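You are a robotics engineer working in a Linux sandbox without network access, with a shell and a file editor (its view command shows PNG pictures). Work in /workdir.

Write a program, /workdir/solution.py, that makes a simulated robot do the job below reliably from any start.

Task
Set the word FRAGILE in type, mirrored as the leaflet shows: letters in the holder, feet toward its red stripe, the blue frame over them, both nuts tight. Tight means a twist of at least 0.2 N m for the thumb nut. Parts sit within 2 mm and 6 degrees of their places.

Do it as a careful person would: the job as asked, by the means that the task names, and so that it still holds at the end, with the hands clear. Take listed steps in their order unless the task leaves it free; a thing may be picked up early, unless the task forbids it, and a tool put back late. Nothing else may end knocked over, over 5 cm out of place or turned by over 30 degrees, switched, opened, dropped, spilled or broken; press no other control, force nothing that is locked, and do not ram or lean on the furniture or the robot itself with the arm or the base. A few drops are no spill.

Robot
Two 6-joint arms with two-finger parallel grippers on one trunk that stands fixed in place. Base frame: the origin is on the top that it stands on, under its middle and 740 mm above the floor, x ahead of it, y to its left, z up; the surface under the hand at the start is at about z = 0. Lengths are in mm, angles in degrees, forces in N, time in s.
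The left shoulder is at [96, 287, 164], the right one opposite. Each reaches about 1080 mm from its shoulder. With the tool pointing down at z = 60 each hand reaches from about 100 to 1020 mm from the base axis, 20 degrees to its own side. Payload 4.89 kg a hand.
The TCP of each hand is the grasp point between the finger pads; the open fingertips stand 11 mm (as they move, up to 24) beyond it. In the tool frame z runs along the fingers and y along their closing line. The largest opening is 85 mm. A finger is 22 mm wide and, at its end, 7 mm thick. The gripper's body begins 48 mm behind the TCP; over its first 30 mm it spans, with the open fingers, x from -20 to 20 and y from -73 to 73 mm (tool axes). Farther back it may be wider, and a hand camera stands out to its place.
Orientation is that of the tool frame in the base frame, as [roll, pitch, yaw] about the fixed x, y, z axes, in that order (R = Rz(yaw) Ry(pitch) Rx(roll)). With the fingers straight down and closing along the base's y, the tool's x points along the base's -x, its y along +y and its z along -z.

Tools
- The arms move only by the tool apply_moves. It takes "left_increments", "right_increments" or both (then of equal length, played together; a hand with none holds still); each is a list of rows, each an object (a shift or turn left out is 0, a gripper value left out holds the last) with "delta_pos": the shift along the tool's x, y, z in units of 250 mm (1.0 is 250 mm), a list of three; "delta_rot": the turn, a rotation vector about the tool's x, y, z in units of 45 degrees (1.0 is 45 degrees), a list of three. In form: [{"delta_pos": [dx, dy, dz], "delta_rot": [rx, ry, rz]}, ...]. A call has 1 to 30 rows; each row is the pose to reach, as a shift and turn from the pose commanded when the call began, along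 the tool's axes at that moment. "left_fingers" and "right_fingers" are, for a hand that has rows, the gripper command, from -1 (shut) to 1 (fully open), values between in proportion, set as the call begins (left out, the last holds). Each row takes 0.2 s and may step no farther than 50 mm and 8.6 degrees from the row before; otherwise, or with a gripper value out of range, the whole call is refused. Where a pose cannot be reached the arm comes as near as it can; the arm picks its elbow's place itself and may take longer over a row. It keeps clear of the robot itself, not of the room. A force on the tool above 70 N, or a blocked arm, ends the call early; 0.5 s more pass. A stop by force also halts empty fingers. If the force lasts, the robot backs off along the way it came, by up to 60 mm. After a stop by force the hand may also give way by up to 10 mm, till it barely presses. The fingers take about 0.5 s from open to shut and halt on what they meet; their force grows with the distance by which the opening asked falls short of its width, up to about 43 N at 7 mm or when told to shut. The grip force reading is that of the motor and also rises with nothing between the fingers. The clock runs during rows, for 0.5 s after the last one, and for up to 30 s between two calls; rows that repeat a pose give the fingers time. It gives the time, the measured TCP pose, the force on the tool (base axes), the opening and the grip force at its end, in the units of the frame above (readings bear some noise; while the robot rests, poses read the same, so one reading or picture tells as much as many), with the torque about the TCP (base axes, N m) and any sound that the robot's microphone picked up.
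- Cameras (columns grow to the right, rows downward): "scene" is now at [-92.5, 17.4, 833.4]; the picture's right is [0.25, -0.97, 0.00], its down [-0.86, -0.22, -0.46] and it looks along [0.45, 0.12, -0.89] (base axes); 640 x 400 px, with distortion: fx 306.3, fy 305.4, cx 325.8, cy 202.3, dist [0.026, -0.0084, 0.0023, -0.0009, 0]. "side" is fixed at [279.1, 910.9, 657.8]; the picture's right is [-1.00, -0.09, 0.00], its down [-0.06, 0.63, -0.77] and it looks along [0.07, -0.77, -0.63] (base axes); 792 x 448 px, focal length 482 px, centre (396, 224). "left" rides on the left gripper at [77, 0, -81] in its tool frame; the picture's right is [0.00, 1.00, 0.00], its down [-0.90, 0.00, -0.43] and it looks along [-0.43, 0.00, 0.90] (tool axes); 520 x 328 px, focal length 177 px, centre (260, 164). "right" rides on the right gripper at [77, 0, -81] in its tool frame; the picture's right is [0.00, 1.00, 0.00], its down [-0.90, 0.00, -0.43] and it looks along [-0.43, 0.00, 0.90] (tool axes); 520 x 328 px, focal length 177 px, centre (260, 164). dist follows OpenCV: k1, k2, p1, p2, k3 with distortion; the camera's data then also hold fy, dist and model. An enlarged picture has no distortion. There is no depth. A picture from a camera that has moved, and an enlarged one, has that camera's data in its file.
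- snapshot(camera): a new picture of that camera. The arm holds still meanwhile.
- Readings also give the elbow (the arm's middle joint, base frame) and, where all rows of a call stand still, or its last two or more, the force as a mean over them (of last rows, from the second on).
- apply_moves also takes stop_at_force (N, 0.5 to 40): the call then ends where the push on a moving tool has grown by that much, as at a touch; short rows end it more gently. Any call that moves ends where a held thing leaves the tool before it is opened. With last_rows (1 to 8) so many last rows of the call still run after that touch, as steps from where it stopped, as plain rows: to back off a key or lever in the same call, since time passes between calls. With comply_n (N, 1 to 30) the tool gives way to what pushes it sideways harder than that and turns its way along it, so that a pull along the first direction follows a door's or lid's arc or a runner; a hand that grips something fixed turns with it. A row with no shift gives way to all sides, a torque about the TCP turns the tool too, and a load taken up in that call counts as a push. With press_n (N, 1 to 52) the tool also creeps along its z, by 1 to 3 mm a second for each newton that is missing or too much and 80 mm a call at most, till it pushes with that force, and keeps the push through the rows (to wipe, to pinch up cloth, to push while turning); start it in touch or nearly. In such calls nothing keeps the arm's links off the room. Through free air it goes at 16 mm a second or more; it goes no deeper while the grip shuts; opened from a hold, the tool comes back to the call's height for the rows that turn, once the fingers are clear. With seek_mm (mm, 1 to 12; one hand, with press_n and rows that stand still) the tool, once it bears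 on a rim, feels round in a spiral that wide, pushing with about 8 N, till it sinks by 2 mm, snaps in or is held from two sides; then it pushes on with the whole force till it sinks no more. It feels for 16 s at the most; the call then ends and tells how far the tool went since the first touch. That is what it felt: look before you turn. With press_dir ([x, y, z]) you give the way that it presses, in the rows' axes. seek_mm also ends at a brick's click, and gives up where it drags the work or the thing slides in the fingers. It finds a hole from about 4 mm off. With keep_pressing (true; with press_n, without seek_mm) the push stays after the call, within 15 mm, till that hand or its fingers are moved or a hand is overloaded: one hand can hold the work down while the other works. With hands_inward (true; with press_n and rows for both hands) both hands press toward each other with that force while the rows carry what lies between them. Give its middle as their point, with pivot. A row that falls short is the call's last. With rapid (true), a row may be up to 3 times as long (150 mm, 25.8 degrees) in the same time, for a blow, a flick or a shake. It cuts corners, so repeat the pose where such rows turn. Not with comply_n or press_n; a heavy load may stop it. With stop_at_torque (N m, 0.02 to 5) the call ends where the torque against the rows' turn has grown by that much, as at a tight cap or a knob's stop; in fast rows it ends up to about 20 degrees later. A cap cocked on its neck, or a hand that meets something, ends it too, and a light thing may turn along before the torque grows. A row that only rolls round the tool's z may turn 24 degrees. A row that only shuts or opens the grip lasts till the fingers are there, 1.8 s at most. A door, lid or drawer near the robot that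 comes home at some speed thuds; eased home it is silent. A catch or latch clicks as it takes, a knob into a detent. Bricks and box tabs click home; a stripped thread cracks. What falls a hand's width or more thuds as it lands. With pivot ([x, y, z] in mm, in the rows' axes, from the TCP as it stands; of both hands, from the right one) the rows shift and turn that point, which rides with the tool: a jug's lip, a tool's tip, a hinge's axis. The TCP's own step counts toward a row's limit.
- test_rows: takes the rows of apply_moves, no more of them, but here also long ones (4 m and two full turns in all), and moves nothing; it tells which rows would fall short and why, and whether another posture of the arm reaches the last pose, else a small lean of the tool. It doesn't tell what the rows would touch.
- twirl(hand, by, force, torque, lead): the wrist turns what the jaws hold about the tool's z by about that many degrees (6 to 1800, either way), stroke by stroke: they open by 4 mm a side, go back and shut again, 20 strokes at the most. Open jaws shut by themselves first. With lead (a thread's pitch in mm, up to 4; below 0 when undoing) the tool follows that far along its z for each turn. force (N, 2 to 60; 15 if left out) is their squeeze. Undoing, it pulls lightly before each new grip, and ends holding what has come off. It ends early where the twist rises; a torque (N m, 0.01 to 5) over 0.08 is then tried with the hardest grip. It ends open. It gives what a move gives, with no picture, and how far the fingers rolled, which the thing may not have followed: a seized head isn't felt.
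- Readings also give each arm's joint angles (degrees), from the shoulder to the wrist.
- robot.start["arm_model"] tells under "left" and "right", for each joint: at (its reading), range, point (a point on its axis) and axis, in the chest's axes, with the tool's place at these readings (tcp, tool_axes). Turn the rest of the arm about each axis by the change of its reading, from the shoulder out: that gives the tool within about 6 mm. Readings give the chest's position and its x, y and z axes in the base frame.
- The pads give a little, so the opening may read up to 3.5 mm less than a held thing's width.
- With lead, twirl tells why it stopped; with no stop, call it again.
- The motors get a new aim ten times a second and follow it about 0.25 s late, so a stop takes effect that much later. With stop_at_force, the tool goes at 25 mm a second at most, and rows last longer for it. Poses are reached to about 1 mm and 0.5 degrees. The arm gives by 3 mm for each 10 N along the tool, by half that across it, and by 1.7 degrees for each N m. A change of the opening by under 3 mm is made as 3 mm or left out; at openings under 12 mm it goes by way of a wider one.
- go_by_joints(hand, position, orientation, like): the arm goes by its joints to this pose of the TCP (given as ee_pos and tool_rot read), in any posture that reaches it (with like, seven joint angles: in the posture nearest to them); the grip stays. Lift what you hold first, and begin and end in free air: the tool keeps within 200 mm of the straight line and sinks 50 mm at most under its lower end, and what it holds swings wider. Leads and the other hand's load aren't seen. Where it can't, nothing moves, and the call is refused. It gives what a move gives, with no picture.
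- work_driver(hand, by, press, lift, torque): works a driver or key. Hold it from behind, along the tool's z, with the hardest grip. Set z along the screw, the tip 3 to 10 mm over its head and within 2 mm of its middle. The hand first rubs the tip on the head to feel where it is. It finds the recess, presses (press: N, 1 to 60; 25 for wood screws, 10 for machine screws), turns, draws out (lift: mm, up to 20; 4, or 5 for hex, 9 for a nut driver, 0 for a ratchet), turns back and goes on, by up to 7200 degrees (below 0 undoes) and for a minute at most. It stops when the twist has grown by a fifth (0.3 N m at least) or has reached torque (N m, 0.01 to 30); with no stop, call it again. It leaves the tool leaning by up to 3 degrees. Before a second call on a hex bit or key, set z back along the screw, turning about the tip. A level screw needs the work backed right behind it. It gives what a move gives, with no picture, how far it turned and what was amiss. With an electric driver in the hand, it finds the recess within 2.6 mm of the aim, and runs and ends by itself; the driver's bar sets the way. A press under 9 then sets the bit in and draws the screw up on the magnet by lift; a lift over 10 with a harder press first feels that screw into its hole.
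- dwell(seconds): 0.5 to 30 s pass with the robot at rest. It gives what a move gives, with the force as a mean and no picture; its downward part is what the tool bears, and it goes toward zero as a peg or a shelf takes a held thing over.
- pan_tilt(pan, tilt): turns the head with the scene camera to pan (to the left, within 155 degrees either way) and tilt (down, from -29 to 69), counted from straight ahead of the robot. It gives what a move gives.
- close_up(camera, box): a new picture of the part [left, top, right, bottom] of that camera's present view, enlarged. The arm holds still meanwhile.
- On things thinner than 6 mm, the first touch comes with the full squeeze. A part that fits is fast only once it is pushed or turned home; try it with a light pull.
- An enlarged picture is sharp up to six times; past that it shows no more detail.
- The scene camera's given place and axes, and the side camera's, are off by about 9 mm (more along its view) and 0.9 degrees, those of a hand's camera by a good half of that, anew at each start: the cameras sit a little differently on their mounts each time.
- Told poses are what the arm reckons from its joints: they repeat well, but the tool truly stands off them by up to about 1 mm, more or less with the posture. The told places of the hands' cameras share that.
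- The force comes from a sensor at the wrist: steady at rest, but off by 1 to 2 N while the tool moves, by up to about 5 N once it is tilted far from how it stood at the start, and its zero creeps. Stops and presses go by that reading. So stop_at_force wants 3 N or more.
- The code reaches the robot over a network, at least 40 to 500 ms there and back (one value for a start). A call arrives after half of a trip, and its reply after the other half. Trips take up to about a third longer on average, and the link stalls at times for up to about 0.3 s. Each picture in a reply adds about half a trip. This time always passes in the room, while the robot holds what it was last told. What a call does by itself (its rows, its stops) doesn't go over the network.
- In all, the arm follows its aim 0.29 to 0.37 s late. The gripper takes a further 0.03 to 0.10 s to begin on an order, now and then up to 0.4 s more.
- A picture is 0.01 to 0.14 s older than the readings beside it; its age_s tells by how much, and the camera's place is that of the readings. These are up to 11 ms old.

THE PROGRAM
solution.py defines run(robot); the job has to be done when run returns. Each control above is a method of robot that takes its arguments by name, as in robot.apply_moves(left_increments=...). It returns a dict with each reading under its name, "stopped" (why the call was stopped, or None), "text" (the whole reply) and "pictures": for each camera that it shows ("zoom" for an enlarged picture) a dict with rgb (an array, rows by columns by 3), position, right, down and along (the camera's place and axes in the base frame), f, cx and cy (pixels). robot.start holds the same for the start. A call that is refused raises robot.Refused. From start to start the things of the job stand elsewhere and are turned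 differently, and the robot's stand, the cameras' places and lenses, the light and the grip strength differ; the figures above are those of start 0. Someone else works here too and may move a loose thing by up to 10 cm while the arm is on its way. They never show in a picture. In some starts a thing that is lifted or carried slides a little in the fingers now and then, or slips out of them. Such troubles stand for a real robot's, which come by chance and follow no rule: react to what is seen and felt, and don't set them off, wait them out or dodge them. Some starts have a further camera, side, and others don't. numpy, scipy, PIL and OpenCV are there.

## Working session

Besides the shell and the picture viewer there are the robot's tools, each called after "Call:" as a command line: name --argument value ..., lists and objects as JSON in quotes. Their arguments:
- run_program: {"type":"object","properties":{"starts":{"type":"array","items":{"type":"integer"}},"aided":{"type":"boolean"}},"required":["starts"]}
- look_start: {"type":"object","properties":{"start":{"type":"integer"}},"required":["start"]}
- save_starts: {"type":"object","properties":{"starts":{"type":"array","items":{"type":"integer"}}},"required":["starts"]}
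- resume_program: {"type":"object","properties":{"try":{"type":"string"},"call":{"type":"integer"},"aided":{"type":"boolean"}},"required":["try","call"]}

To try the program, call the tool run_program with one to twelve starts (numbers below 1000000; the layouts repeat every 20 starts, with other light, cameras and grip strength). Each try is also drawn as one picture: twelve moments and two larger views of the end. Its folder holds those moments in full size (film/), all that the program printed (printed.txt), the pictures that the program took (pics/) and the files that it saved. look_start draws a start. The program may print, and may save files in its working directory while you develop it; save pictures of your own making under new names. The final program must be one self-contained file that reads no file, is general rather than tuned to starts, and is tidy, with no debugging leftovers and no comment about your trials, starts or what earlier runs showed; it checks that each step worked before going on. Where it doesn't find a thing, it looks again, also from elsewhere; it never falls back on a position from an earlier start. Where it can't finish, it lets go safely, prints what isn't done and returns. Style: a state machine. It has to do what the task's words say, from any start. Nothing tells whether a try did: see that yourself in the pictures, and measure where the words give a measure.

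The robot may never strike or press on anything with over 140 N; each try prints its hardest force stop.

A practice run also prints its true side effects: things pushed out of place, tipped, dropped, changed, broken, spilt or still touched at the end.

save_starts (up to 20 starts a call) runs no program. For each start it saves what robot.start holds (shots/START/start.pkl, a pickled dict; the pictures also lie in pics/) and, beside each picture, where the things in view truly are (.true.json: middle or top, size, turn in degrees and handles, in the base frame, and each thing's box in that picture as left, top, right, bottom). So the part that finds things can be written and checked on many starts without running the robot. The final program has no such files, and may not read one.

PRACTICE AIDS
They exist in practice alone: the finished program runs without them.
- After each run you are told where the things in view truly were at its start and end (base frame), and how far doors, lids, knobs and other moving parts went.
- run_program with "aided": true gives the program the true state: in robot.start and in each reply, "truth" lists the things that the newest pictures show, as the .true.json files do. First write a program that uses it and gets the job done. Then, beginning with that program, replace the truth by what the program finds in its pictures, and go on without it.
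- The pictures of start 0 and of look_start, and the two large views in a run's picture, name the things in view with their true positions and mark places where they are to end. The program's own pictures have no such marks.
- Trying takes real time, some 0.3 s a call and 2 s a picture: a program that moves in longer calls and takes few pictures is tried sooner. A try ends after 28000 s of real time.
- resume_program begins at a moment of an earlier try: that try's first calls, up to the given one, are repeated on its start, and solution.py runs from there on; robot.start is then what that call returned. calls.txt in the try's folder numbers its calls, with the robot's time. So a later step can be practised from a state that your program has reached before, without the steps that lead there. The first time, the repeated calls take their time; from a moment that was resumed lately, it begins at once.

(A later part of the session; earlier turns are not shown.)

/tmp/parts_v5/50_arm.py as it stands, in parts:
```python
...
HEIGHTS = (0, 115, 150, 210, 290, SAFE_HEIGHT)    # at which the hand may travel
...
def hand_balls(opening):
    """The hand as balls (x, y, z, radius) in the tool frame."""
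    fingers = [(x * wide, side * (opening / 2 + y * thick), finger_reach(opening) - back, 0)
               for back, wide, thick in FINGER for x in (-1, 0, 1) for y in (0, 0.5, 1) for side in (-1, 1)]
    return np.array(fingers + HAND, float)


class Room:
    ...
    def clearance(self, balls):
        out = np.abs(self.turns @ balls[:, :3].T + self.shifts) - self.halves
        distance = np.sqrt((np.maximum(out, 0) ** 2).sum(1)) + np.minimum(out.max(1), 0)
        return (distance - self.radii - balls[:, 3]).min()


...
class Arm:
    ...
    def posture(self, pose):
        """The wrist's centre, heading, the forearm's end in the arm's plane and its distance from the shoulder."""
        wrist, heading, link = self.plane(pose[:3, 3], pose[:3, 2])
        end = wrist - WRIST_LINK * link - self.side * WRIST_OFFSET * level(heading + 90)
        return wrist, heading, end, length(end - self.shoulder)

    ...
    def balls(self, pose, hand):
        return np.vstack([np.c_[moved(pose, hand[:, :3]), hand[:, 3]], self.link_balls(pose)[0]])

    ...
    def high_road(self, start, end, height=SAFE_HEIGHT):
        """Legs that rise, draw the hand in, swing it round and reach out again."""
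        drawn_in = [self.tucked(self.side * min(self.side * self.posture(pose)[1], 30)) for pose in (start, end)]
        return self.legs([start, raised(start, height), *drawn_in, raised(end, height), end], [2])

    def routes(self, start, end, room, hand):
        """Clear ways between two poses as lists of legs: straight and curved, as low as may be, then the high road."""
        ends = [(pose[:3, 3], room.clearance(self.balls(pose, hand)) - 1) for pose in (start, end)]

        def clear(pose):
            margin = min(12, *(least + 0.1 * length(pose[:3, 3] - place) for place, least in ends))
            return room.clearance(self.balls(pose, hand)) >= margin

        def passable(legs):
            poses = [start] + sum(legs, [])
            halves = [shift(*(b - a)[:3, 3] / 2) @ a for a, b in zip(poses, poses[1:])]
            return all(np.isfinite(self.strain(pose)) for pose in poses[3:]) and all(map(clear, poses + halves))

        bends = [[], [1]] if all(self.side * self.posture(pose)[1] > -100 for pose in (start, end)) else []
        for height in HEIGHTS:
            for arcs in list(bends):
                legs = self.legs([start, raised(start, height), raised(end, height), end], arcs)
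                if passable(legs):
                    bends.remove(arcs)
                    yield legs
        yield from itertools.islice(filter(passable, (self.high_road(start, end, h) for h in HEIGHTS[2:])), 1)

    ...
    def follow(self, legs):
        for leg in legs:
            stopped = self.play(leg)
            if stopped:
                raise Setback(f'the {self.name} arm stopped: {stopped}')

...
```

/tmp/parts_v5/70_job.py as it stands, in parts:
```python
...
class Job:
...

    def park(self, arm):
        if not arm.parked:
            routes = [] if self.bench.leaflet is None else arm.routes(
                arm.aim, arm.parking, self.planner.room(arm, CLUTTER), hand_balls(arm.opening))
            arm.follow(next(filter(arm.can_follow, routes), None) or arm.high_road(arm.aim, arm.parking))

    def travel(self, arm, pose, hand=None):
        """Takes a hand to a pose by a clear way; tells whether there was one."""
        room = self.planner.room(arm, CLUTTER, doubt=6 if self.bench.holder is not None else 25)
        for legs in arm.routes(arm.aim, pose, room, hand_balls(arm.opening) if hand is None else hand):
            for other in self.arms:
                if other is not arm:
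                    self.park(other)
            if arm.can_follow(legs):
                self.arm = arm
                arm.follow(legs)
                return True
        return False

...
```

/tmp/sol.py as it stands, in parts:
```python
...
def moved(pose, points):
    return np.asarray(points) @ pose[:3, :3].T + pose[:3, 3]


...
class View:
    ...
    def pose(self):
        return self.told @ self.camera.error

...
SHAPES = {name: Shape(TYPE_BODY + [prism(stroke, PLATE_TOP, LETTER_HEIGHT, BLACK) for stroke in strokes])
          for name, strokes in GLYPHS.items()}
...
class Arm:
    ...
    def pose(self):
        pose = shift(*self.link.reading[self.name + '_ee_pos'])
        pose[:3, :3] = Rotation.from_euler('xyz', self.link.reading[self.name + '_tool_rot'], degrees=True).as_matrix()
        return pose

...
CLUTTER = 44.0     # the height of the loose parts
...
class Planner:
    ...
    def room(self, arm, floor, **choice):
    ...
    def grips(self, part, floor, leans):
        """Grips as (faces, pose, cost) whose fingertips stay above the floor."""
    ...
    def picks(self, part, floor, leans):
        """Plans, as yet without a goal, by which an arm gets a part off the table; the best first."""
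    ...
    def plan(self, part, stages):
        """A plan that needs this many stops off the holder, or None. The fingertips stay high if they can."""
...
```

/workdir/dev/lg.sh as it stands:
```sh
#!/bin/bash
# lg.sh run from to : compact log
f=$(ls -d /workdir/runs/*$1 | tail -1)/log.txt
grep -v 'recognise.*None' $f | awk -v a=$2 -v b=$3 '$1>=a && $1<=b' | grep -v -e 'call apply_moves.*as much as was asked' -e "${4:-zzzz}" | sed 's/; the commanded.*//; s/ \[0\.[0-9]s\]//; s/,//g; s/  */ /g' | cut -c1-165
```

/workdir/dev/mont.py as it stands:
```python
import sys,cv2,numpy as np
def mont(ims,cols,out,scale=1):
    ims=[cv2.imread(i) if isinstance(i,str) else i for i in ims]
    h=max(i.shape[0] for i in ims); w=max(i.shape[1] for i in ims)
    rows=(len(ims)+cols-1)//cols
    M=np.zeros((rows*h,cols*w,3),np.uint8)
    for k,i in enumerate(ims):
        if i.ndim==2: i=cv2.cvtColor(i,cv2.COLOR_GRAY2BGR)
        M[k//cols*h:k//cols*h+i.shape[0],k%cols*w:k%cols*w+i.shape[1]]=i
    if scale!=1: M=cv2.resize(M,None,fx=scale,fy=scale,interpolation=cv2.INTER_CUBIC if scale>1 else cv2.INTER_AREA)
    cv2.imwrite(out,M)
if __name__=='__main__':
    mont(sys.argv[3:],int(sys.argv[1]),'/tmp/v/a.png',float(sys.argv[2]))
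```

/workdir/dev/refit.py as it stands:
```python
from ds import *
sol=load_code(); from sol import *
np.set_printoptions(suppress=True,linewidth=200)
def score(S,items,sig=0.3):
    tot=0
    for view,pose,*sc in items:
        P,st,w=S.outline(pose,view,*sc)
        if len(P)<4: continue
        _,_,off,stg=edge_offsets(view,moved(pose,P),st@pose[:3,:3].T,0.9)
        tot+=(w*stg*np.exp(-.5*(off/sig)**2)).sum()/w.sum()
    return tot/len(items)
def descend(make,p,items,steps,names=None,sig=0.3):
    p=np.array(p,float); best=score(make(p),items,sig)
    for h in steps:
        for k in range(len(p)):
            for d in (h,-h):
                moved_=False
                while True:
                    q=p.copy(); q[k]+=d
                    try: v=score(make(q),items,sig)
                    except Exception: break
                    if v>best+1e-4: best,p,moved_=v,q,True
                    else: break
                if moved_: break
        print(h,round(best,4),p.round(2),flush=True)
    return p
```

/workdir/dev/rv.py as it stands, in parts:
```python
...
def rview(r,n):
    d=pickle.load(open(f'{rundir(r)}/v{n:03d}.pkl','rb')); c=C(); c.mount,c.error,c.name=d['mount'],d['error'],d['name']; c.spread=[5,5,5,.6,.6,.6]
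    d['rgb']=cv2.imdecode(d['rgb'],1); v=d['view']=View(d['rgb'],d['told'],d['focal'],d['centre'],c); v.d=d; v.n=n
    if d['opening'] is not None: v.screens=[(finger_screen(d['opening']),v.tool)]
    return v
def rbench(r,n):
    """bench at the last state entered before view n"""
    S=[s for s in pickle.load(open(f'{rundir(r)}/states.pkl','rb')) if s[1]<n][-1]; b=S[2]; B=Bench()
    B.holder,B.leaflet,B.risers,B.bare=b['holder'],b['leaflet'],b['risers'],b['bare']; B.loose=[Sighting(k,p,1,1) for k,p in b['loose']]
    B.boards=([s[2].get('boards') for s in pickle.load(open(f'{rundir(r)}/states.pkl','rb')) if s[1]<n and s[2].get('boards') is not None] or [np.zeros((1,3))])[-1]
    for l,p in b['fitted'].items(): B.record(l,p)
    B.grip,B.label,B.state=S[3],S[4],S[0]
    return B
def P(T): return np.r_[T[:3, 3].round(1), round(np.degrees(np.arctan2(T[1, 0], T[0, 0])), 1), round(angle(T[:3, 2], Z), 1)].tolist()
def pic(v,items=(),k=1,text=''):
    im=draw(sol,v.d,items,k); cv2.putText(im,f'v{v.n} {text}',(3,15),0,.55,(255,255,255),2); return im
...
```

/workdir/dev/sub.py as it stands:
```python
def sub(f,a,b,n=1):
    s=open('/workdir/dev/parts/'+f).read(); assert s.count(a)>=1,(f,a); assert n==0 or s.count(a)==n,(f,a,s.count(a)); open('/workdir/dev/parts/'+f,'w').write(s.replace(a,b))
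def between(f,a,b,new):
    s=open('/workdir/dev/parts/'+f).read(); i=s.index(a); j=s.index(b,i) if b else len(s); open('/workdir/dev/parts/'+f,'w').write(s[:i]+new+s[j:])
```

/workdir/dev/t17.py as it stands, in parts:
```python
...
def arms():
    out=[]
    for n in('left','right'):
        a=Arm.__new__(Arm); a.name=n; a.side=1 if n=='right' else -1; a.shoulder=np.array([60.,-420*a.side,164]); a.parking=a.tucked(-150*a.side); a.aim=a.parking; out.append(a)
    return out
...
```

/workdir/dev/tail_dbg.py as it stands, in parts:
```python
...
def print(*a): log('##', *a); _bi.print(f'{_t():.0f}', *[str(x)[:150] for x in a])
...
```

```bash
cd /workdir/dev; grep -n "test_rows" /workdir/runs/026_start211/log.txt | cut -c1-330 | head -12; grep -h "test_rows" /workdir/runs/02[3-6]*/log.txt | sed 's/[0-9.-]\+/N/g' | cut -c1-200 | sort | uniq -c | sort -rn | head -20
```

```text
464:  669.1    test_rows 20 right hand would fall short: row 19, 20 (row 19: joint 6 at its end (1 is at the shoulder); short by 69.0 mm and 179.0 degrees; another posture of the arm reaches the last pose)
469:  671.0    test_rows 19 right hand would fall short: row 18, 19 (row 18: joint 6 at its end (1 is at the shoulder); short by 69.0 mm and 179.0 degrees; another posture of the arm reaches the last pose)
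474:  672.5    test_rows 19 right hand would fall short: row 18, 19 (row 18: joint 6 at its end (1 is at the shoulder); short by 69.0 mm and 179.0 degrees; another posture of the arm reaches the last pose)
479:  674.0    test_rows 19 right hand would fall short: row 18, 19 (row 18: joint 6 at its end (1 is at the shoulder); short by 69.0 mm and 179.0 degrees; another posture of the arm reaches the last pose)
484:  675.5    test_rows 19 right hand would fall short: row 18, 19 (row 18: joint 6 at its end (1 is at the shoulder); short by 69.0 mm and 179.0 degrees; another posture of the arm reaches the last pose)
489:  677.0    test_rows 19 right hand would fall short: row 18, 19 (row 18: joint 6 at its end (1 is at the shoulder); short by 69.0 mm and 179.0 degrees; another posture of the arm reaches the last pose)
     29  N    test_rows N left hand would fall short: row N (row N: the arm would meet the robot's body; short by N mm and N degrees; no clear posture reaches the last pose from here; it does with the tool tu
     13  N    test_rows N left hand would fall short: row N, N, N, N, N, N (row N: the arm would meet the robot's body; short by N mm and N degrees; another posture of the arm reaches the last pose)
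     12  N    test_rows N left hand would fall short: row N, N, N, N, N, N, N, N, N, N, N, N, N, N, N, N, N, N, N, N (row N: the arm would meet the robot's body; short by N mm and N degrees; another posture o
     10  N    test_rows N left hand would fall short: row N, N, N, N (row N: the arm would meet the robot's body; short by N mm and N degrees; another posture of the arm reaches the last pose)
      8  N    test_rows N left hand would fall short: row N (row N: the arm would meet the robot's body; short by N mm and N degrees; another posture of the arm reaches the last pose)
      6  N    test_rows N right hand would fall short: row N, N, N, N, N, N, N, N, N, N, N, N, N (row N: the arm would meet the robot's body; short by N mm and N degrees; another posture of the arm reaches th
      6   N    test_rows N right hand would fall short: row N, N (row N: joint N at its end (N is at the shoulder); short by N mm and N degrees; another posture of the arm reaches the last pose)
      6   N    test_rows N left hand would fall short: row N, N (row N: the arm would meet the robot's body; short by N mm and N degrees; no clear posture reaches the last pose from here; it does with the too
      6   N    test_rows N left hand would fall short: row N (row N: the arm would meet the robot's body; short by N mm and N degrees; no clear posture reaches the last pose from here; it does with the tool t
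      5  N    test_rows N right hand would fall short: row N, N, N, N, N, N, N, N, N, N, N (row N: the arm would meet the robot's body; short by N mm and N degrees; another posture of the arm reaches the last
      5   N    test_rows N left hand would fall short: row N, N, N, N, N, N (row N: the arm would meet the robot's body; short by N mm and N degrees; another posture of the arm reaches the last pose)
      3  N    test_rows N right hand would fall short: row N, N (row N: the arm would meet the robot's body; short by N mm and N degrees; no clear posture reaches the last pose from here; it does with the too
      3  N    test_rows N left hand would fall short: row N, N, N, N, N, N, N, N, N, N, N, N, N, N, N, N, N, N, N, N, N (row N: the arm would meet the robot's body; short by N mm and N degrees; another postur
      2  N    test_rows N left hand would fall short: row N, N, N, N, N, N, N (row N: the arm would meet the robot's body; short by N mm and N degrees; another posture of the arm reaches the last pose)
      2  N    test_rows N left hand would fall short: row N, N, N (row N: the arm would meet the robot's body; short by N mm and N degrees; another posture of the arm reaches the last pose)
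      2  N    test_rows N left hand would fall short: row N, N (row N: the arm would meet the robot's body; short by N mm and N degrees; another posture of the arm reaches the last pose)
      2   N    test_rows N left hand would fall short: row N, N, N, N (row N: the arm would meet the robot's body; short by N mm and N degrees; no clear posture reaches the last pose from here; it does with t
      1  N    test_rows N right hand would fall short: row N, N, N, N, N, N, N, N, N, N, N, N, N, N, N, N, N, N, N, N, N, N, N, N, N (row N: the arm would meet the robot's body; short by N mm and N degrees; n
      1  N    test_rows N right hand would fall short: row N, N, N, N, N, N, N, N, N, N (row N: the arm would meet the robot's body; short by N mm and N degrees; another posture of the arm reaches the last po
      1  N    test_rows N right hand would fall short: row N, N, N (row N: the arm would meet the robot's body; short by N mm and N degrees; no clear posture reaches the last pose from here; it does with the 
```

```bash
cd /workdir/dev; export OMP_NUM_THREADS=1; cat > /tmp/e1.py <<'EOF'
from sub import *
between('70_job.py', "    def park(self, arm):", "    def travel(", '''    def park(self, arm):
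        if arm.parked:
            return
        legs = arm.high_road(arm.aim, arm.parking)
        if self.bench.leaflet is not None:
            way = arm.aim, arm.parking, self.planner.room(arm, CLUTTER), hand_balls(arm.opening)
            legs = next(filter(arm.can_follow, arm.routes(*way)), None) or arm.best_road(*way)
        arm.follow(legs)

''')
sub('50_arm.py', "    def routes(self, start, end, room, hand):", '''    def best_road(self, start, end, room, hand):
        """The high road that comes least near to things and to the end of the arm's reach."""
        def risk(pose):
            return max(0, 12 - room.clearance(self.balls(pose, hand))) + max(0, self.posture(pose)[3] - 790)

        roads = (self.high_road(start, end, height) for height in HEIGHTS[2:])
        return min(roads, key=lambda legs: sum(map(risk, sum(legs, []))))

    def routes(self, start, end, room, hand):''')
EOF
PYTHONPATH=. python /tmp/e1.py; grep -n "practice drop" /workdir/runs/026_start203/log.txt; ./lg.sh 026_start203 480 600 | head -70
```

```text
116:  197.2 ## CARRY: practice drop of G at [302.4, 36.0, 113.9, -167.3, 162.3]
 483.7 travel right [355.9 58.4 90.8 -90.0 180.0] True
 483.7 recognise v103 [356. 58. 3.] -> letter [344.4 69.1 18.5 48.7 103.5] sh 0.86 ev 98 [1.1s]
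 487.6 travel right [381.7 32.4 96.5 -45.0 160.0] True
 487.6 refit [103 104] letter [344.4 69.1 18.5 48.7 103.5] -> letter [344.4 68.1 19.1 48.0 102.7] sh 0.78 ev 93
 487.6 APPROACH 
 487.6 CHOOSE 
 487.6 SEARCH 
 509.6 travel left [216.3 661.5 107.1 -90.0 180.0] True
 509.6 CHOOSE 
 509.6 SEARCH 
 514.3 travel left [389.8 690.8 91.2 -30.0 160.0] True
 514.3 CHOOSE 
 514.3 SEARCH 
 522.7 travel left [274.2 306.5 107.1 165.0 180.0] True
 522.7 CHOOSE 
 522.7 SEARCH 
 525.9 travel left [263.3 279.5 107.1 150.0 180.0] True
 525.9 CHOOSE 
 525.9 SEARCH 
 531.2 travel left [158.3 -229.4 107.1 75.0 180.0] True
 531.2 CHOOSE 
 531.2 SEARCH 
 535.4 travel left [363.5 -232.3 107.1 90.0 180.0] True
 535.4 CHOOSE 
 535.4 SEARCH 
 541.8 travel left [229.1 450.4 185.8 180.0 160.0] True
 541.8 test_rows 11 left hand would fall short: row 3 4 5 6 7 8 9 10 11 (row 3: the arm would meet the robot's body; short by 28.0 mm and 7.0 degrees; another postur
 545.8 travel left [160.7 158.8 198.2 105.0 180.0] True
 548.7 travel left [160.0 -131.4 198.2 75.0 180.0] True
 551.3 travel left [173.5 -351.1 178.8 75.0 180.0] True
 556.7 travel left [331.3 450.4 198.2 180.0 180.0] True
 559.8 travel left [331.0 159.0 198.2 120.0 180.0] True
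 562.6 travel left [330.4 -131.3 198.2 90.0 180.0] True
 565.1 travel left [330.4 -333.5 186.7 90.0 160.0] True
 570.1 travel left [481.4 450.0 198.2 165.0 180.0] True
 573.0 travel left [481.4 159.7 198.2 150.0 180.0] True
 576.8 travel left [481.4 -130.3 198.2 150.0 180.0] True
 579.5 travel left [433.2 -352.7 186.7 135.0 160.0] True
 579.5 CHOOSE 
 579.5 SEARCH 
 596.8 travel left [240.3 -264.8 107.1 120.0 180.0] True
 596.8 CHOOSE 
 596.8 SEARCH 
```

```bash
cd /workdir/dev; export OMP_NUM_THREADS=1; cat > t45.py <<'EOF'
from rv import *
from t17 import arms
B=rbench('026_start203',105); A=arms(); Pn=Planner(B,A)
print([(x.kind,P(x.pose)) for x in B.loose], B.wanted)
part=[x for x in B.loose if x.kind=='letter'][0]
print(part.pose.round(2))
print('lowest',moved(part.pose,SHAPES['letter'].corners)[:,2].min())
for floor in (7,1.5):
    g=list(Pn.grips(part,floor,range(-165,181,15))); print(floor,len(g),[(f.width,P(part.pose@q)) for f,q,c in g][:30])
    print('picks',len(Pn.picks(part,floor,range(-165,181,15))))
for st in range(4): print(st,Pn.plan(part,st))
v=rview('026_start203',104); print([t for t in v.d['truth'] if 'G' in str(t.get('name'))])
mont([pic(rview('026_start203',n),[('letter',part.pose)]) for n in (103,104)],2,'/tmp/v/a.png')
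EOF
rm -f /tmp/v/a.png; python t45.py; grep -n "def draw" -A16 ds.py
```

```text
[('frame', [273.4, -234.8, 18.0, 0.0, 0.0]), ('nut', [290.4, -344.6, 6.0, 8.8, 0.0]), ('nut', [344.1, -121.1, 15.5, 73.4, 89.7]), ('P', [337.4, 206.5, 6.1, -87.9, 0.2]), ('T', [218.0, 323.6, 6.0, -93.4, 0.1]), ('G', [342.9, 68.7, 18.2, -130.8, 103.4])] ['G']
21:def draw(sol,d,items,k=1,gain=True):
22-    im=d['rgb'][...,::-1].astype(np.float32)
23-    if gain: im=255*np.clip(im/np.percentile(im,99),0,1)**0.75
24-    im=cv2.resize(np.ascontiguousarray(im.astype(np.uint8)),None,fx=k,fy=k,interpolation=cv2.INTER_CUBIC)
25-    for (shape,pose,*sc),col in zip(items,[(0,0,255),(0,255,255),(255,0,255)]*9):
26-        P,_,w=shape.outline(pose,d['view'],*sc)
27-        for u in d['view'].pixels(sol.moved(pose,P))*k-0.5: cv2.circle(im,(int(u[0]*16),int(u[1]*16)),10,col,-1,cv2.LINE_AA,4)
28-    return im
29-def calibrated(sol,s):
30-    """dataset with finger-calibrated hand cameras and screens"""
31-    D=data(sol,s); mount=sol.twist(np.array([77.08,0,-81.61,-19.99,-19.99,88.37])); scr=sol.finger_screen(85.)
32-    for n in('left','right'):
33-        cam=D['cams'][n]; cam.mount=sol.twist(np.mean([sol.untwist(sol.inv(d['tool'])@d['told']) for d in D['views'] if d['hand']==n],0)); cam.spread=[5,5,5,.6,.6,.6]
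34-        d=[d for d in D['views'] if d['tag']=='holder' and d['hand']==n][0]
35-        D[n+'share']=sol.calibrate(sol.View(d['rgb'],d['told'],d['focal'],d['centre'],cam),85.)
36-    D['cams']['scene'].spread=[20,20,20,.08,.08,.9]
37-    for d in D['views']: d['view'].screens=[(scr,d['view'].tool)]Traceback (most recent call last):
  File "/workdir/dev/t45.py", line 5, in <module>
    part=[x for x in B.loose if x.kind=='letter'][0]
         ~~~~~~~~~~~~~~~~~~~~~~~~~~~~~~~~~~~~~~~~^^^
IndexError: list index out of range
```

```bash
cd /workdir/dev; export OMP_NUM_THREADS=1; sed -i "s/x.kind=='letter'/x.kind=='G'/; s/\[('letter',part.pose)\]/[(SHAPES['G'],part.pose)]/" t45.py; rm -f /tmp/v/a.png; python t45.py; ./lg.sh 026_start203 197 485 | grep -v travel | head -90
```

```text
[('frame', [273.4, -234.8, 18.0, 0.0, 0.0]), ('nut', [290.4, -344.6, 6.0, 8.8, 0.0]), ('nut', [344.1, -121.1, 15.5, 73.4, 89.7]), ('P', [337.4, 206.5, 6.1, -87.9, 0.2]), ('T', [218.0, 323.6, 6.0, -93.4, 0.1]), ('G', [342.9, 68.7, 18.2, -130.8, 103.4])] ['G']
[[ -0.65  -0.17   0.74 342.94]
 [ -0.76   0.15  -0.63  68.72]
 [ -0.    -0.97  -0.23  18.2 ]
 [  0.     0.     0.     1.  ]]
lowest -1.089705892862856
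7 18 [(20.6, [369.1, 46.1, 27.1, -40.4, 121.6]), (20.6, [369.1, 46.1, 27.1, 139.6, 121.6]), (20.6, [367.1, 47.8, 30.3, -40.5, 136.6]), (20.6, [367.1, 47.8, 30.3, 139.5, 136.6]), (20.6, [364.6, 49.9, 32.3, -40.6, 151.6]), (20.6, [364.6, 49.9, 32.3, 139.4, 151.6]), (20.6, [361.8, 52.4, 32.7, -40.7, 166.6]), (20.6, [361.8, 52.4, 32.7, 139.3, 166.6]), (20.6, [358.8, 55.0, 31.7, -40.8, 178.4]), (20.6, [358.8, 55.0, 31.7, 139.2, 178.4]), (20.6, [355.8, 57.6, 32.7, -40.9, 163.4]), (20.6, [355.8, 57.6, 32.7, 139.1, 163.4]), (20.6, [353.0, 60.0, 32.1, -40.9, 148.4]), (20.6, [353.0, 60.0, 32.1, 139.1, 148.4]), (20.6, [350.6, 62.0, 29.7, -41.1, 133.4]), (20.6, [350.6, 62.0, 29.7, 138.9, 133.4]), (20.6, [348.9, 63.6, 26.5, -41.3, 118.4]), (20.6, [348.9, 63.6, 26.5, 138.7, 118.4])]
picks 0
1.5 18 [(20.6, [369.1, 46.2, 21.6, -40.4, 121.6]), (20.6, [369.1, 46.2, 21.6, 139.6, 121.6]), (20.6, [367.1, 47.8, 24.8, -40.5, 136.6]), (20.6, [367.1, 47.8, 24.8, 139.5, 136.6]), (20.6, [364.7, 49.9, 26.8, -40.6, 151.6]), (20.6, [364.7, 49.9, 26.8, 139.4, 151.6]), (20.6, [361.8, 52.4, 28.1, -40.7, 166.6]), (20.6, [361.8, 52.4, 28.1, 139.3, 166.6]), (20.6, [358.8, 55.0, 28.5, -40.8, 178.4]), (20.6, [358.8, 55.0, 28.5, 139.2, 178.4]), (20.6, [355.8, 57.6, 27.9, -40.9, 163.4]), (20.6, [355.8, 57.6, 27.9, 139.1, 163.4]), (20.6, [353.0, 60.0, 26.6, -40.9, 148.4]), (20.6, [353.0, 60.0, 26.6, 139.1, 148.4]), (20.6, [350.7, 62.0, 24.2, -41.1, 133.4]), (20.6, [350.7, 62.0, 24.2, 138.9, 133.4]), (20.6, [348.9, 63.6, 21.0, -41.3, 118.4]), (20.6, [348.9, 63.6, 21.0, 138.7, 118.4])]
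picks 0
0 None
1 None
2 None
3 None
[]
 197.2 set_fingers 0 -> 0.0
 197.2 ## CARRY: practice drop of G at [302.4 36.0 113.9 -167.3 162.3]
 197.2 RECOVER G
 197.2 SURVEY G
 210.5 set_fingers 85.0 -> 85.3
 210.5 set_fingers 85.0 -> 85.3
 210.5 TAKE_STOCK G
 236.6 agree_on_holder [([244.0 -4.2 -0.2 5.3 0.1] 0.74) ([243.3 -5.8 0.0 5.4 0.1] 0.75)] [1.8s]
 236.6 holder_views [72 73] [243.7 -5.0 0.0 5.4 0.0] [2.1s]
 236.6 seated F [72 73] False sh 0.13
 236.6 seated R [72 73] False sh 0.23
 236.6 seated A [72 73] False sh 0.26
 236.6 seated G [72 73] False sh 0.36
 236.6 seated I [72 73] False sh 0.30
 236.6 seated L [72 73] False sh 0.18
 236.6 seated E [72 73] False sh 0.15
 236.6 recognise v69 [ 287. -342. 3.] -> nut [290.4 -344.6 6.0 8.8 0.0] sh 0.87 ev 60
 236.6 recognise v65 [ 334. -119. 3.] -> nut [344.1 -121.1 15.5 73.4 89.7] sh 0.92 ev 54
 236.6 recognise v58 [262. 306. 3.] -> I [269.5 314.6 6.0 -16.9 0.1] sh 0.83 ev 153
 236.6 recognise v56 [484. 277. 3.] -> L [494.5 287.1 -0.0 75.1 0.1] sh 0.78 ev 128
 236.6 recognise v58 [217. 314. 3.] -> T [219.3 324.7 6.0 -93.1 0.1] sh 0.79 ev 146
 236.6 recognise v57 [381. 258. 3.] -> E [385.8 266.2 1.0 -135.1 15.6] sh 0.76 ev 135
 236.6 recognise v61 [344. 55. 3.] -> letter [344.4 68.4 19.0 49.0 104.3] sh 0.84 ev 96 [1.0s]
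 236.6 recognise v57 [330. 203. 3.] -> P [339.1 207.5 6.0 -88.2 0.1] sh 0.79 ev 156
 236.6 recognise v58 [230. 250. 3.] -> R [237.5 257.8 4.4 142.2 0.9] sh 0.82 ev 158
 236.6 recognise v63 [129. 152. 3.] -> A [136.4 162.0 0.0 -38.2 0.0] sh 0.82 ev 134
 236.6 recognise v62 [150. 88. 3.] -> F [159.8 98.6 6.0 -42.0 0.2] sh 0.82 ev 184
 236.6 CHOOSE G
 236.6 best F left F cost 1.8 w 24.8 grasp [159.8 98.5 44.2 138.0 179.8] goal [315.3 1.7 14.0 5.4 0.0]
 236.6 INSPECT 
 252.9 recognise v74 [160. 99. 3.] -> F [160.7 98.9 -0.1 -42.0 0.0] sh 0.82 ev 144
 252.9 APPROACH 
 252.9 best F left F cost 1.7 w 24.8 grasp [160.7 98.9 38.1 138.0 180.0] goal [315.3 1.7 14.0 5.4 0.0]
 259.2 set_fingers 39.8 -> 39.7
 259.2 refit [74 75] F [160.7 98.9 -0.1 -42.0 0.0] -> F [160.6 100.0 0.1 -42.2 0.2] sh 0.82 ev 150
 259.2 refit [74 75] A [136.4 162.0 0.0 -38.2 0.0] -> A [135.4 162.1 0.0 -37.8 0.1] sh 0.84 ev 109
 259.2 best F left F cost 1.3 w 24.8 grasp [160.8 100.0 38.2 137.8 179.8] goal [315.3 1.7 14.0 5.4 0.0]
 259.2 set_fingers 39.8 -> 39.7
 259.2 PICK 
 265.3 feel False to [160.8 100.0 38.2 137.8 179.8] at [161.0 100.1 37.9 137.7 179.9] F [-0.4 -0.1 0.3]
 267.0 set_fingers 0 -> 24.9
 267.0 CARRY F
 271.2 ALIGN F
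 271.2 see_held v76 [316.3 1.9 68.4 5.4 0.4] sh 0.91 slid [-1. -0. -0.3] -0.1d
 271.2 find_holder v76 ([242.9 -4.6 0.3 5.3 0.1] 0.81)
 272.7 see_held v77 [313.9 2.0 68.3 5.3 0.4] sh 0.89 slid [-0.7 0. -0.7] -0.2d
 272.7 find_holder v77 ([242.8 -4.7 0.4 5.4 0.1] 0.82)
 272.7 INSERT F
 275.9 feel False to [314.5 2.3 61.8 -174.6 179.8] at [313.9 1.9 61.7 -174.6 179.6] F [0. 0. 0.2]
 278.7 feel True to [314.5 2.3 49.3 -174.6 179.8] at [314.8 1.6 52.2 -174.6 179.8] F [-0.3 0.3 0.7]
 280.4 set_fingers 35.9 -> 36.0
 281.9 CHECK F
 281.9 find_holder v78 ([242.8 -4.6 0.6 5.3 0.3] 0.8)
 281.9 seated F [78] [72.5 -0.4 13.8 0.2 0.1] sh 0.83
 281.9 CHOOSE F
 281.9 best L left L cost 2.3 w 24.8 grasp [494.5 287.0 38.1 75.1 179.9] goal [195.0 -9.0 14.0 5.3 0.0]
 281.9 INSPECT 
 285.3 recognise v79 [494. 287. 3.] -> L [492.8 286.4 -0.1 75.9 0.0] sh 0.84 ev 123
 285.3 APPROACH 
 285.3 best L left L cost 2.0 w 24.8 grasp [492.8 286.3 38.1 75.9 180.0] goal [195.0 -9.0 14.0 5.3 0.0]
 290.8 set_fingers 39.8 -> 40.0
 290.8 refit [79 80] L [492.8 286.4 -0.1 75.9 0.0] -> L [493.6 286.4 0.0 75.4 0.1] sh 0.85 ev 157
 290.8 best L left L cost 1.7 w 24.8 grasp [493.6 286.4 38.2 75.4 179.9] goal [195.0 -9.0 14.0 5.3 0.0]
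 290.8 set_fingers 39.8 -> 40.0
 290.8 PICK 
 296.6 feel False to [493.6 286.4 38.2 75.4 179.9] at [493.6 286.6 38.1 75.5 179.8] F [-0.4 0.2 0.4]
 298.2 set_fingers 0 -> 24.9
 298.2 CARRY L
 303.1 ALIGN L
 303.1 see_held v81 [193.6 -9.1 67.9 5.0 0.5] sh 0.93 slid [-1.1 0. 0.3] -0.5d
 303.1 find_holder v81 ([244.2 -5.1 0.7 5.4 0.2] 0.84)
 304.7 see_held v82 [196.6 -9.1 67.7 5.5 0.1] sh 0.93 slid [-1.2 0. 0.4] -0.5d
 304.7 find_holder v82 ([244.5 -5.1 0.7 5.4 0.2] 0.85)
 304.7 INSERT L
 307.8 feel False to [197.0 -9.7 63.3 5.6 179.3] at [196.7 -9.4 63.6 5.5 179.1] F [0.2 0.2 0.1]
 310.5 feel False to [197.0 -9.7 50.8 5.6 179.3] at [196.4 -9.1 52.6 5.5 179.3] F [-0.9 1.1 4.5]
 312.1 set_fingers 35.9 -> 36.0
 313.6 CHECK L
 313.6 find_holder v83 ([244.5 -5.0 0.6 5.4 0.4] 0.85)
 313.6 seated L [83] [-48.7 -0.1 13.1 0.1 0.4] sh 0.82
 313.6 CHOOSE L
 313.6 best E left E cost 2.7 w 24.8 grasp [396.1 265.6 37.8 44.9 164.4] goal [172.8 -11.8 14.0 5.4 0.0]
 313.6 INSPECT 
 319.1 recognise v84 [391. 266. 3.] -> E [382.5 263.7 3.5 -135.0 15.1] sh 0.86 ev 143
 319.1 APPROACH 
 319.1 best E left E cost 2.9 w 24.8 grasp [392.4 263.3 40.3 -135.0 164.9] goal [172.8 -11.8 14.0 5.4 0.0]
 325.0 set_fingers 39.8 -> 40.0
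 325.0 refit [84 85] E [382.5 263.7 3.5 -135.0 15.1] -> E [381.5 262.9 5.3 -135.4 15.5] sh 0.83 ev 174
 325.0 refit [84 85] P [339.1 207.5 6.0 -88.2 0.1] -> P [337.4 206.5 6.1 -87.9 0.2] sh 0.77 ev 47
 325.0 best E left E cost 2.5 w 24.8 grasp [391.8 263.1 42.0 -135.4 164.5] goal [172.8 -11.8 14.0 5.4 0.0]
```

```bash
cd /workdir/runs; for d in 0[12]*; do [ -f $d/log.txt ] && grep -H -B3 -e "##.*\(left the\|no longer\|slip\|held thing\|doesn't sit\|lost\)" $d/log.txt | grep -e "##" -e CARRY -e ALIGN -e INSERT | cut -c1-170; done | head -80; cat /workdir/dev/ds.py | head -20
```

```text
018_start142/log.txt-  238.0 CARRY I
018_start142/log.txt:  241.2 ## CARRY: the right arm stopped: stopped in row 4 (right hand): the held thing left the tool; the commanded pose is now the measured one
018_start142/log.txt-  468.2 CARRY 
018_start142/log.txt:  474.7 ## CARRY: the left arm stopped: stopped in row 13 (left hand): the held thing left the tool; the commanded pose is now the measured one
018_start142/log.txt-  676.3 ## SET_DOWN: the part isn't seen in the fingers
018_start142/log.txt:  678.4 ## RECOVER: the right arm stopped: stopped in row 2 (right hand): the held thing left the tool; the commanded pose is now the measured one
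018_start150/log.txt-  777.5 CARRY frame
018_start150/log.txt:  781.9 ## CARRY: the left arm stopped: stopped in row 4 (left hand): the held thing left the tool; the commanded pose is now the measured one
019_start163/log.txt-  230.0 CARRY A
019_start163/log.txt:  231.5 ## CARRY: the right arm stopped: stopped in row 4 (right hand): the held thing left the tool; the commanded pose is now the measured one
019_start163/log.txt-  364.2 CARRY R
019_start163/log.txt:  369.3 ## CARRY: the right arm stopped: stopped in row 13 (right hand): the held thing left the tool; the commanded pose is now the measured one
024_start172/log.txt-  399.5 CARRY frame
024_start172/log.txt:  402.6 ## CARRY: the left arm stopped: stopped in row 4 (left hand): the held thing left the tool; the commanded pose is now the measured one
024_start173/log.txt-  308.4 CARRY frame
024_start173/log.txt:  312.0 ## CARRY: the left arm stopped: stopped in row 8 (left hand): the held thing left the tool; the commanded pose is now the measured one
024_start173/log.txt-  889.0 CARRY second nut
024_start173/log.txt:  890.5 ## CARRY: the right arm stopped: stopped in row 4 (right hand): the held thing left the tool; the commanded pose is now the measured one
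025_start182/log.txt-  283.1 CARRY E
025_start182/log.txt:  284.9 ## CARRY: the left arm stopped: stopped in row 4 (left hand): the held thing left the tool; the commanded pose is now the measured one
026_start201/log.txt-  216.7 CARRY I
026_start201/log.txt:  218.4 ## CARRY: the right arm stopped: stopped in row 4 (right hand): the held thing left the tool; the commanded pose is now the measured one
026_start207/log.txt-  447.6 CARRY G
026_start207/log.txt:  451.2 ## CARRY: the left arm stopped: stopped in row 6 (left hand): the held thing left the tool; the commanded pose is now the measured one
import glob,pickle,sys,numpy as np,cv2,time
from mont import mont
def load_code(upto=99):
    src=''.join(open(f).read() for f in sorted(glob.glob('/workdir/dev/parts/*.py')) if int(f.split('/')[-1][:2])<=upto)
    open('/tmp/sol.py','w').write(src); sys.path.insert(0,'/tmp')
    import sol; return sol
FILES={int(f.split('start')[1].split('/')[0]):f for f in sorted(glob.glob('/workdir/runs/*/data.pkl'))}
class Cam:
    def __init__(s): s.error=np.eye(4)
def data(sol,s):
    D=pickle.load(open(FILES[s],'rb')); D['cams']={n:Cam() for n in('scene','left','right')}
    for d in D['tiles']+D['views']: d['view']=sol.View(d['rgb'],d['told'],d['focal'],d['centre'],D['cams'][d.get('hand','scene')])
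    D['all']={}
    for t in D['truth']+[t for v in D['views'] for t in v['truth']]: D['all'].setdefault((t['name'],tuple(np.round(np.array(t['centre'])/15)) if 'nut' in t['name'] else 0),t)
    return D
def proj(d,P):
    q=(np.atleast_2d(P)-d['told'][:3,3])@d['told'][:3,:3]
    return q[:,:2]/q[:,2:]*d['focal']+d['centre']
def crop(rgb,uv,r):
    return cv2.getRectSubPix(np.ascontiguousarray(rgb[...,::-1]),(2*r,2*r),(float(uv[0]),float(uv[1])))
```

```bash
cd /workdir/runs; ls; grep -h "##" 02[0-6]*/log.txt | sed 's/^ *[0-9.]* //; s/[0-9.-]\+/N/g' | cut -c1-110 | sort | uniq -c | sort -rn | head -40
```

```text
002_start0
003_start0
005_start0
006_start0
007_start2
008_start0
009_start0
010_start21
010_start22
010_start26
010_start28
010_start30
010_start39
011_start0
012_start0
013_start0
014_start101
014_start108
014_start110
014_start115
015_start101
016_start100
016_start102
016_start103
016_start104
016_start105
016_start106
016_start107
016_start109
016_start111
016_start112
016_start113
016_start116
017_start120
017_start123
018_start140
018_start141
018_start142
018_start150
019_start160
019_start163
019_start164
019_start169
020_start160
021_start160
022_start160
023_start160
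024_start161
024_start162
024_start165
024_start168
024_start170
024_start172
024_start173
024_start175
025_start181
025_start182
025_start188
025_start190
025_start192
025_start193
025_start195
026_start201
026_start203
026_start204
026_start206
026_start207
026_start209
026_start211
026_start214
     56 ## retry frame
     23 ## INSPECT: the letter isn't where it was seen
     21 ## retry A
     18 ## SEARCH: no part that can be taken was found for: frame
     17 ## INSERT: the frame stops N mm above its place
     15 ## CARRY: practice drop of frame at [N, N, N, N, N]
     11 ## SEARCH: no part that can be taken was found for: second nut
     11 ## FRAGILE is set, framed and clampedN
      8 ## retry second nut
      8 ## TAKE_STOCK: the holder isn't where it was
      8 ## SEARCH: no part that can be taken was found for: I, E
      7 ## INSERT: the A stops N mm above its place
      6 ## retry E
      6 ## The first nut holds N N mN
      6 ## SURVEY: the right arm stopped: it fell short
      6 ## CARRY: practice drop of nut at [N, N, N, N, N]
      5 ## The second nut holds N N mN
      5 ## Giving upN Not done: frame, first nut, second nutN
      4 ## SURVEY: the left arm stopped: it fell short
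      4 ## PICK: the fingers met something
      4 ## CARRY: the left arm stopped: stopped in row N (left hand): the held thing left the tool; the commanded pose
      3 ## SEARCH: no part that can be taken was found for: E
      3 ## INSPECT: the R isn't where it was seen
      3 ## CARRY: practice drop of G at [N, N, N, N, N]
      2 ## SEARCH: no part that can be taken was found for: G
      2 ## PICK: the fingers missed the E
      2 ## INSPECT: the L isn't where it was seen
      2 ## INSPECT: the G isn't where it was seen
      2 ## INSPECT: the E isn't where it was seen
      2 ## INSERT: the second nut stops N mm above its place
      2 ## INSERT: the E stops N mm above its place
      2 ## Giving upN Not done: R, A, frame, first nut, second nutN
      2 ## CHECK: the frame isn't in its place
      2 ## CARRY: the right arm stopped: stopped in row N (right hand): the held thing left the tool; the commanded po
      2 ## CARRY: practice drop of I at [N, N, N, N, N]
      2 ## CARRY: practice drop of E at [N, N, N, N, N]
      2 ## APPROACH: the letter isn't where it was seen
      1 ## retry first nut
      1 ## retry L
      1 ## retry I
```

```bash
cd /workdir/dev; export OMP_NUM_THREADS=1; grep -n -e "practice drop" -e "INSPECT:" /workdir/runs/026_start209/log.txt | head -4; grep -A14 -m1 -B14 "INSPECT: the letter" /workdir/runs/026_start209/log.txt | cut -c1-150; echo; grep -n -e "practice drop" -e "INSPECT:" /workdir/runs/026_start214/log.txt | head; echo;  grep -n -e "practice drop" -e "INSPECT:" /workdir/runs/026_start211/log.txt | head
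```

```text
195:  292.1 ## CARRY: practice drop of R at [312.3, 69.2, 114.5, -166.2, 174.5]
296:  476.6 ## INSPECT: the letter isn't where it was seen
  441.1    feel False to [413.6, -4.5, 50.0, 171.8, 179.4] at [413.9, -4.4, 52.5, 171.7, 179.3] F [-0.8  0.3  5.6] [0.0s]
  443.2    set_fingers 35.9 -> 36.0 [0.0s]
  444.7 CHECK E
  444.7    find_holder v96 ([342.1, 6.5, 0.0, 171.7, 0.2], 0.78) [0.4s]
  444.7    seated E [96] [-71.8, -0.0, 13.7, -0.3, 0.4] sh 0.84 [0.0s]
  444.7 CHOOSE E
  444.7 SEARCH 
  444.7 INSPECT 
  457.7    travel left [313.6, 5.7, 99.7, 90.0, 180.0] True [0.0s]
  457.7    recognise v97 [313.   6.  17.] -> None [0.9s]
  465.9    travel left [312.2, 7.2, 99.7, -90.0, 180.0] True [0.0s]
  465.9    recognise v98 [313.   6.  17.] -> letter [291.0, 0.1, 30.2, 31.6, 77.5] sh 0.64 ev 61 [1.0s]
  476.6    travel left [342.7, -0.2, 114.9, 0.0, 160.0] True [0.0s]
  476.6    refit [98, 99] letter [291.0, 0.1, 30.2, 31.6, 77.5] -> None [0.0s]
  476.6 ## INSPECT: the letter isn't where it was seen
  476.6 RECOVER 
  476.6 SURVEY 
  492.7    set_fingers 85.0 -> 85.3 [0.0s]
  495.5    set_fingers 85.0 -> 85.3 [0.0s]
  495.5 TAKE_STOCK 
  516.5    travel right [337.6, -3.7, 118.2, -105.0, 180.0] True [0.1s]
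  523.8    travel right [343.2, 15.4, 118.2, 75.0, 180.0] True [0.0s]
  523.8    agree_on_holder [([340.3, 6.7, -0.5, 171.6, 0.3], 0.7), ([340.0, 5.0, -0.6, 171.5, 0.3], 0.73)] [5.7s]
  523.8    holder_views [120, 121] [340.2, 5.9, 0.0, 171.6, 0.0] [6.0s]
  523.8    seated F [120, 121] [72.7, -0.2, 14.1, 0.1, 0.8] sh 0.73 [0.1s]
  523.8    seated R [120, 121] False sh 0.32 [0.1s]
  523.8    seated A [120, 121] False sh 0.26 [0.1s]
  523.8    seated G [120, 121] [0.8, -0.1, 14.0, -0.1, 0.4] sh 0.77 [0.1s]
  523.8    seated I [120, 121] [-24.0, -0.1, 14.0, -0.1, 0.3] sh 0.74 [0.1s]

111:  188.0 ## CARRY: practice drop of E at [229.0, 65.5, 113.4, 19.1, 179.9]
157:  263.4 ## INSPECT: the G isn't where it was seen
788: 1184.0 ## INSPECT: the letter isn't where it was seen
1212: 1841.4 ## INSPECT: the letter isn't where it was seen

105:  190.0 ## CARRY: practice drop of G at [370.3, 30.9, 114.4, 124.3, 167.4]
```

View /tmp/v/a.png

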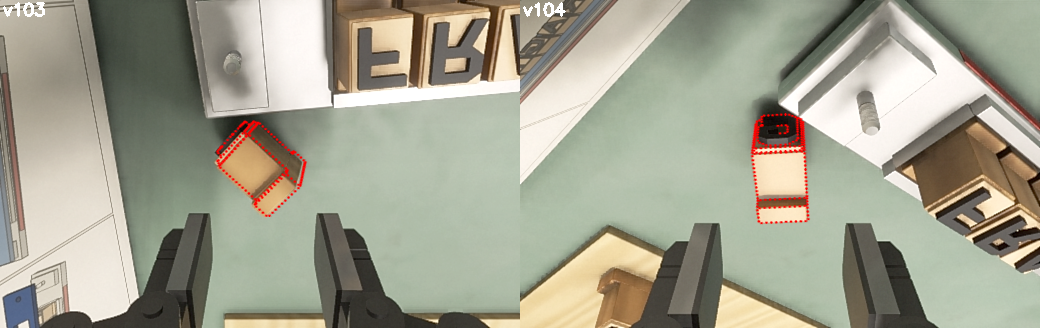

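```bash
cd /workdir/dev; export OMP_NUM_THREADS=1; grep -e "INSPECT: the" -B9 /workdir/runs/026_start214/log.txt | grep -e recognise -e refit | cut -c1-150; grep -e "holder_views" /workdir/runs/026_start211/log.txt /workdir/runs/026_start214/log.txt | cut -c1-120 | head -30
```

```text
  233.7    recognise v65 [ 173. -123.    3.] -> None [0.8s]
  233.7    recognise v63 [435. -98.   3.] -> None [0.9s]
  255.3    recognise v73 [336. 229.   3.] -> None [0.7s]
  263.4    recognise v74 [336. 229.   3.] -> None [1.0s]
 1170.5    recognise v258 [ 252. -129.    3.] -> letter [247.2, -144.2, 29.9, -73.3, 120.7] sh 0.64 ev 47 [1.1s]
 1175.3    recognise v259 [ 249. -130.    3.] -> None [1.2s]
 1184.0    recognise v260 [ 249. -130.    3.] -> None [1.3s]
 1828.0    recognise v411 [ 251. -129.    3.] -> letter [247.0, -144.3, 30.1, -72.6, 120.9] sh 0.63 ev 45 [1.1s]
 1832.8    recognise v412 [ 249. -130.    3.] -> None [1.1s]
 1841.4    recognise v413 [ 249. -130.    3.] -> None [1.2s]
/workdir/runs/026_start211/log.txt:   53.0    holder_views [22, 23] [399.5, -14.6, 0.0, -77.9, 0.0] [2.9s]
/workdir/runs/026_start211/log.txt:  149.1    holder_views [46, 47] [399.4, -14.5, 0.0, -77.9, 0.0] [2.2s]
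/workdir/runs/026_start211/log.txt:  233.5    holder_views [70, 71] [399.5, -14.6, 0.0, -77.9, 0.0] [2.1s]
/workdir/runs/026_start211/log.txt:  385.8    holder_views [103, 104] [399.4, -14.8, 0.0, -77.9, 0.0] [3.1s]
/workdir/runs/026_start211/log.txt:  588.3    holder_views [141, 142] [399.5, -14.7, 0.0, -77.9, 0.0] [4.8s]
/workdir/runs/026_start214/log.txt:   51.0    holder_views [22, 23] [296.8, 89.0, 0.0, 18.9, 0.0] [3.1s]
/workdir/runs/026_start214/log.txt:  147.4    holder_views [47, 48] [297.0, 89.0, 0.0, 18.9, 0.0] [2.1s]
/workdir/runs/026_start214/log.txt:  233.7    holder_views [71, 72] [296.8, 89.0, 0.0, 19.0, 0.0] [2.2s]
/workdir/runs/026_start214/log.txt:  312.5    holder_views [95, 96] [296.9, 89.0, 0.0, 18.9, 0.0] [2.2s]
/workdir/runs/026_start214/log.txt:  853.5    holder_views [186, 187] [296.7, 89.0, 0.0, 19.0, 0.0] [7.6s]
/workdir/runs/026_start214/log.txt: 1106.0    holder_views [248, 249] [296.7, 89.1, 0.0, 19.0, 0.0] [7.4s]
/workdir/runs/026_start214/log.txt: 1226.9    holder_views [281, 282] [296.9, 88.9, 0.0, 19.0, 0.0] [7.8s]
/workdir/runs/026_start214/log.txt: 1504.1    holder_views [343, 344] [297.0, 89.0, 0.0, 19.0, 0.0] [7.3s]
/workdir/runs/026_start214/log.txt: 1767.7    holder_views [402, 403] [296.9, 89.1, 0.0, 19.0, 0.0] [7.3s]
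```

```bash
cd /workdir/dev; export OMP_NUM_THREADS=1; cat > t46.py <<'EOF'
from rv import *
L=[('026_start209',97),('026_start209',98),('026_start209',120),('026_start214',73),('026_start214',74),('026_start214',259),('026_start214',95),('026_start214',96),('026_start211',70)]
mont([pic(rview(r,n),text=r[-3:]) for r,n in L],3,'/tmp/v/a.png')
EOF
rm -f /tmp/v/a.png; python t46.py
```

```text
(no output)
```

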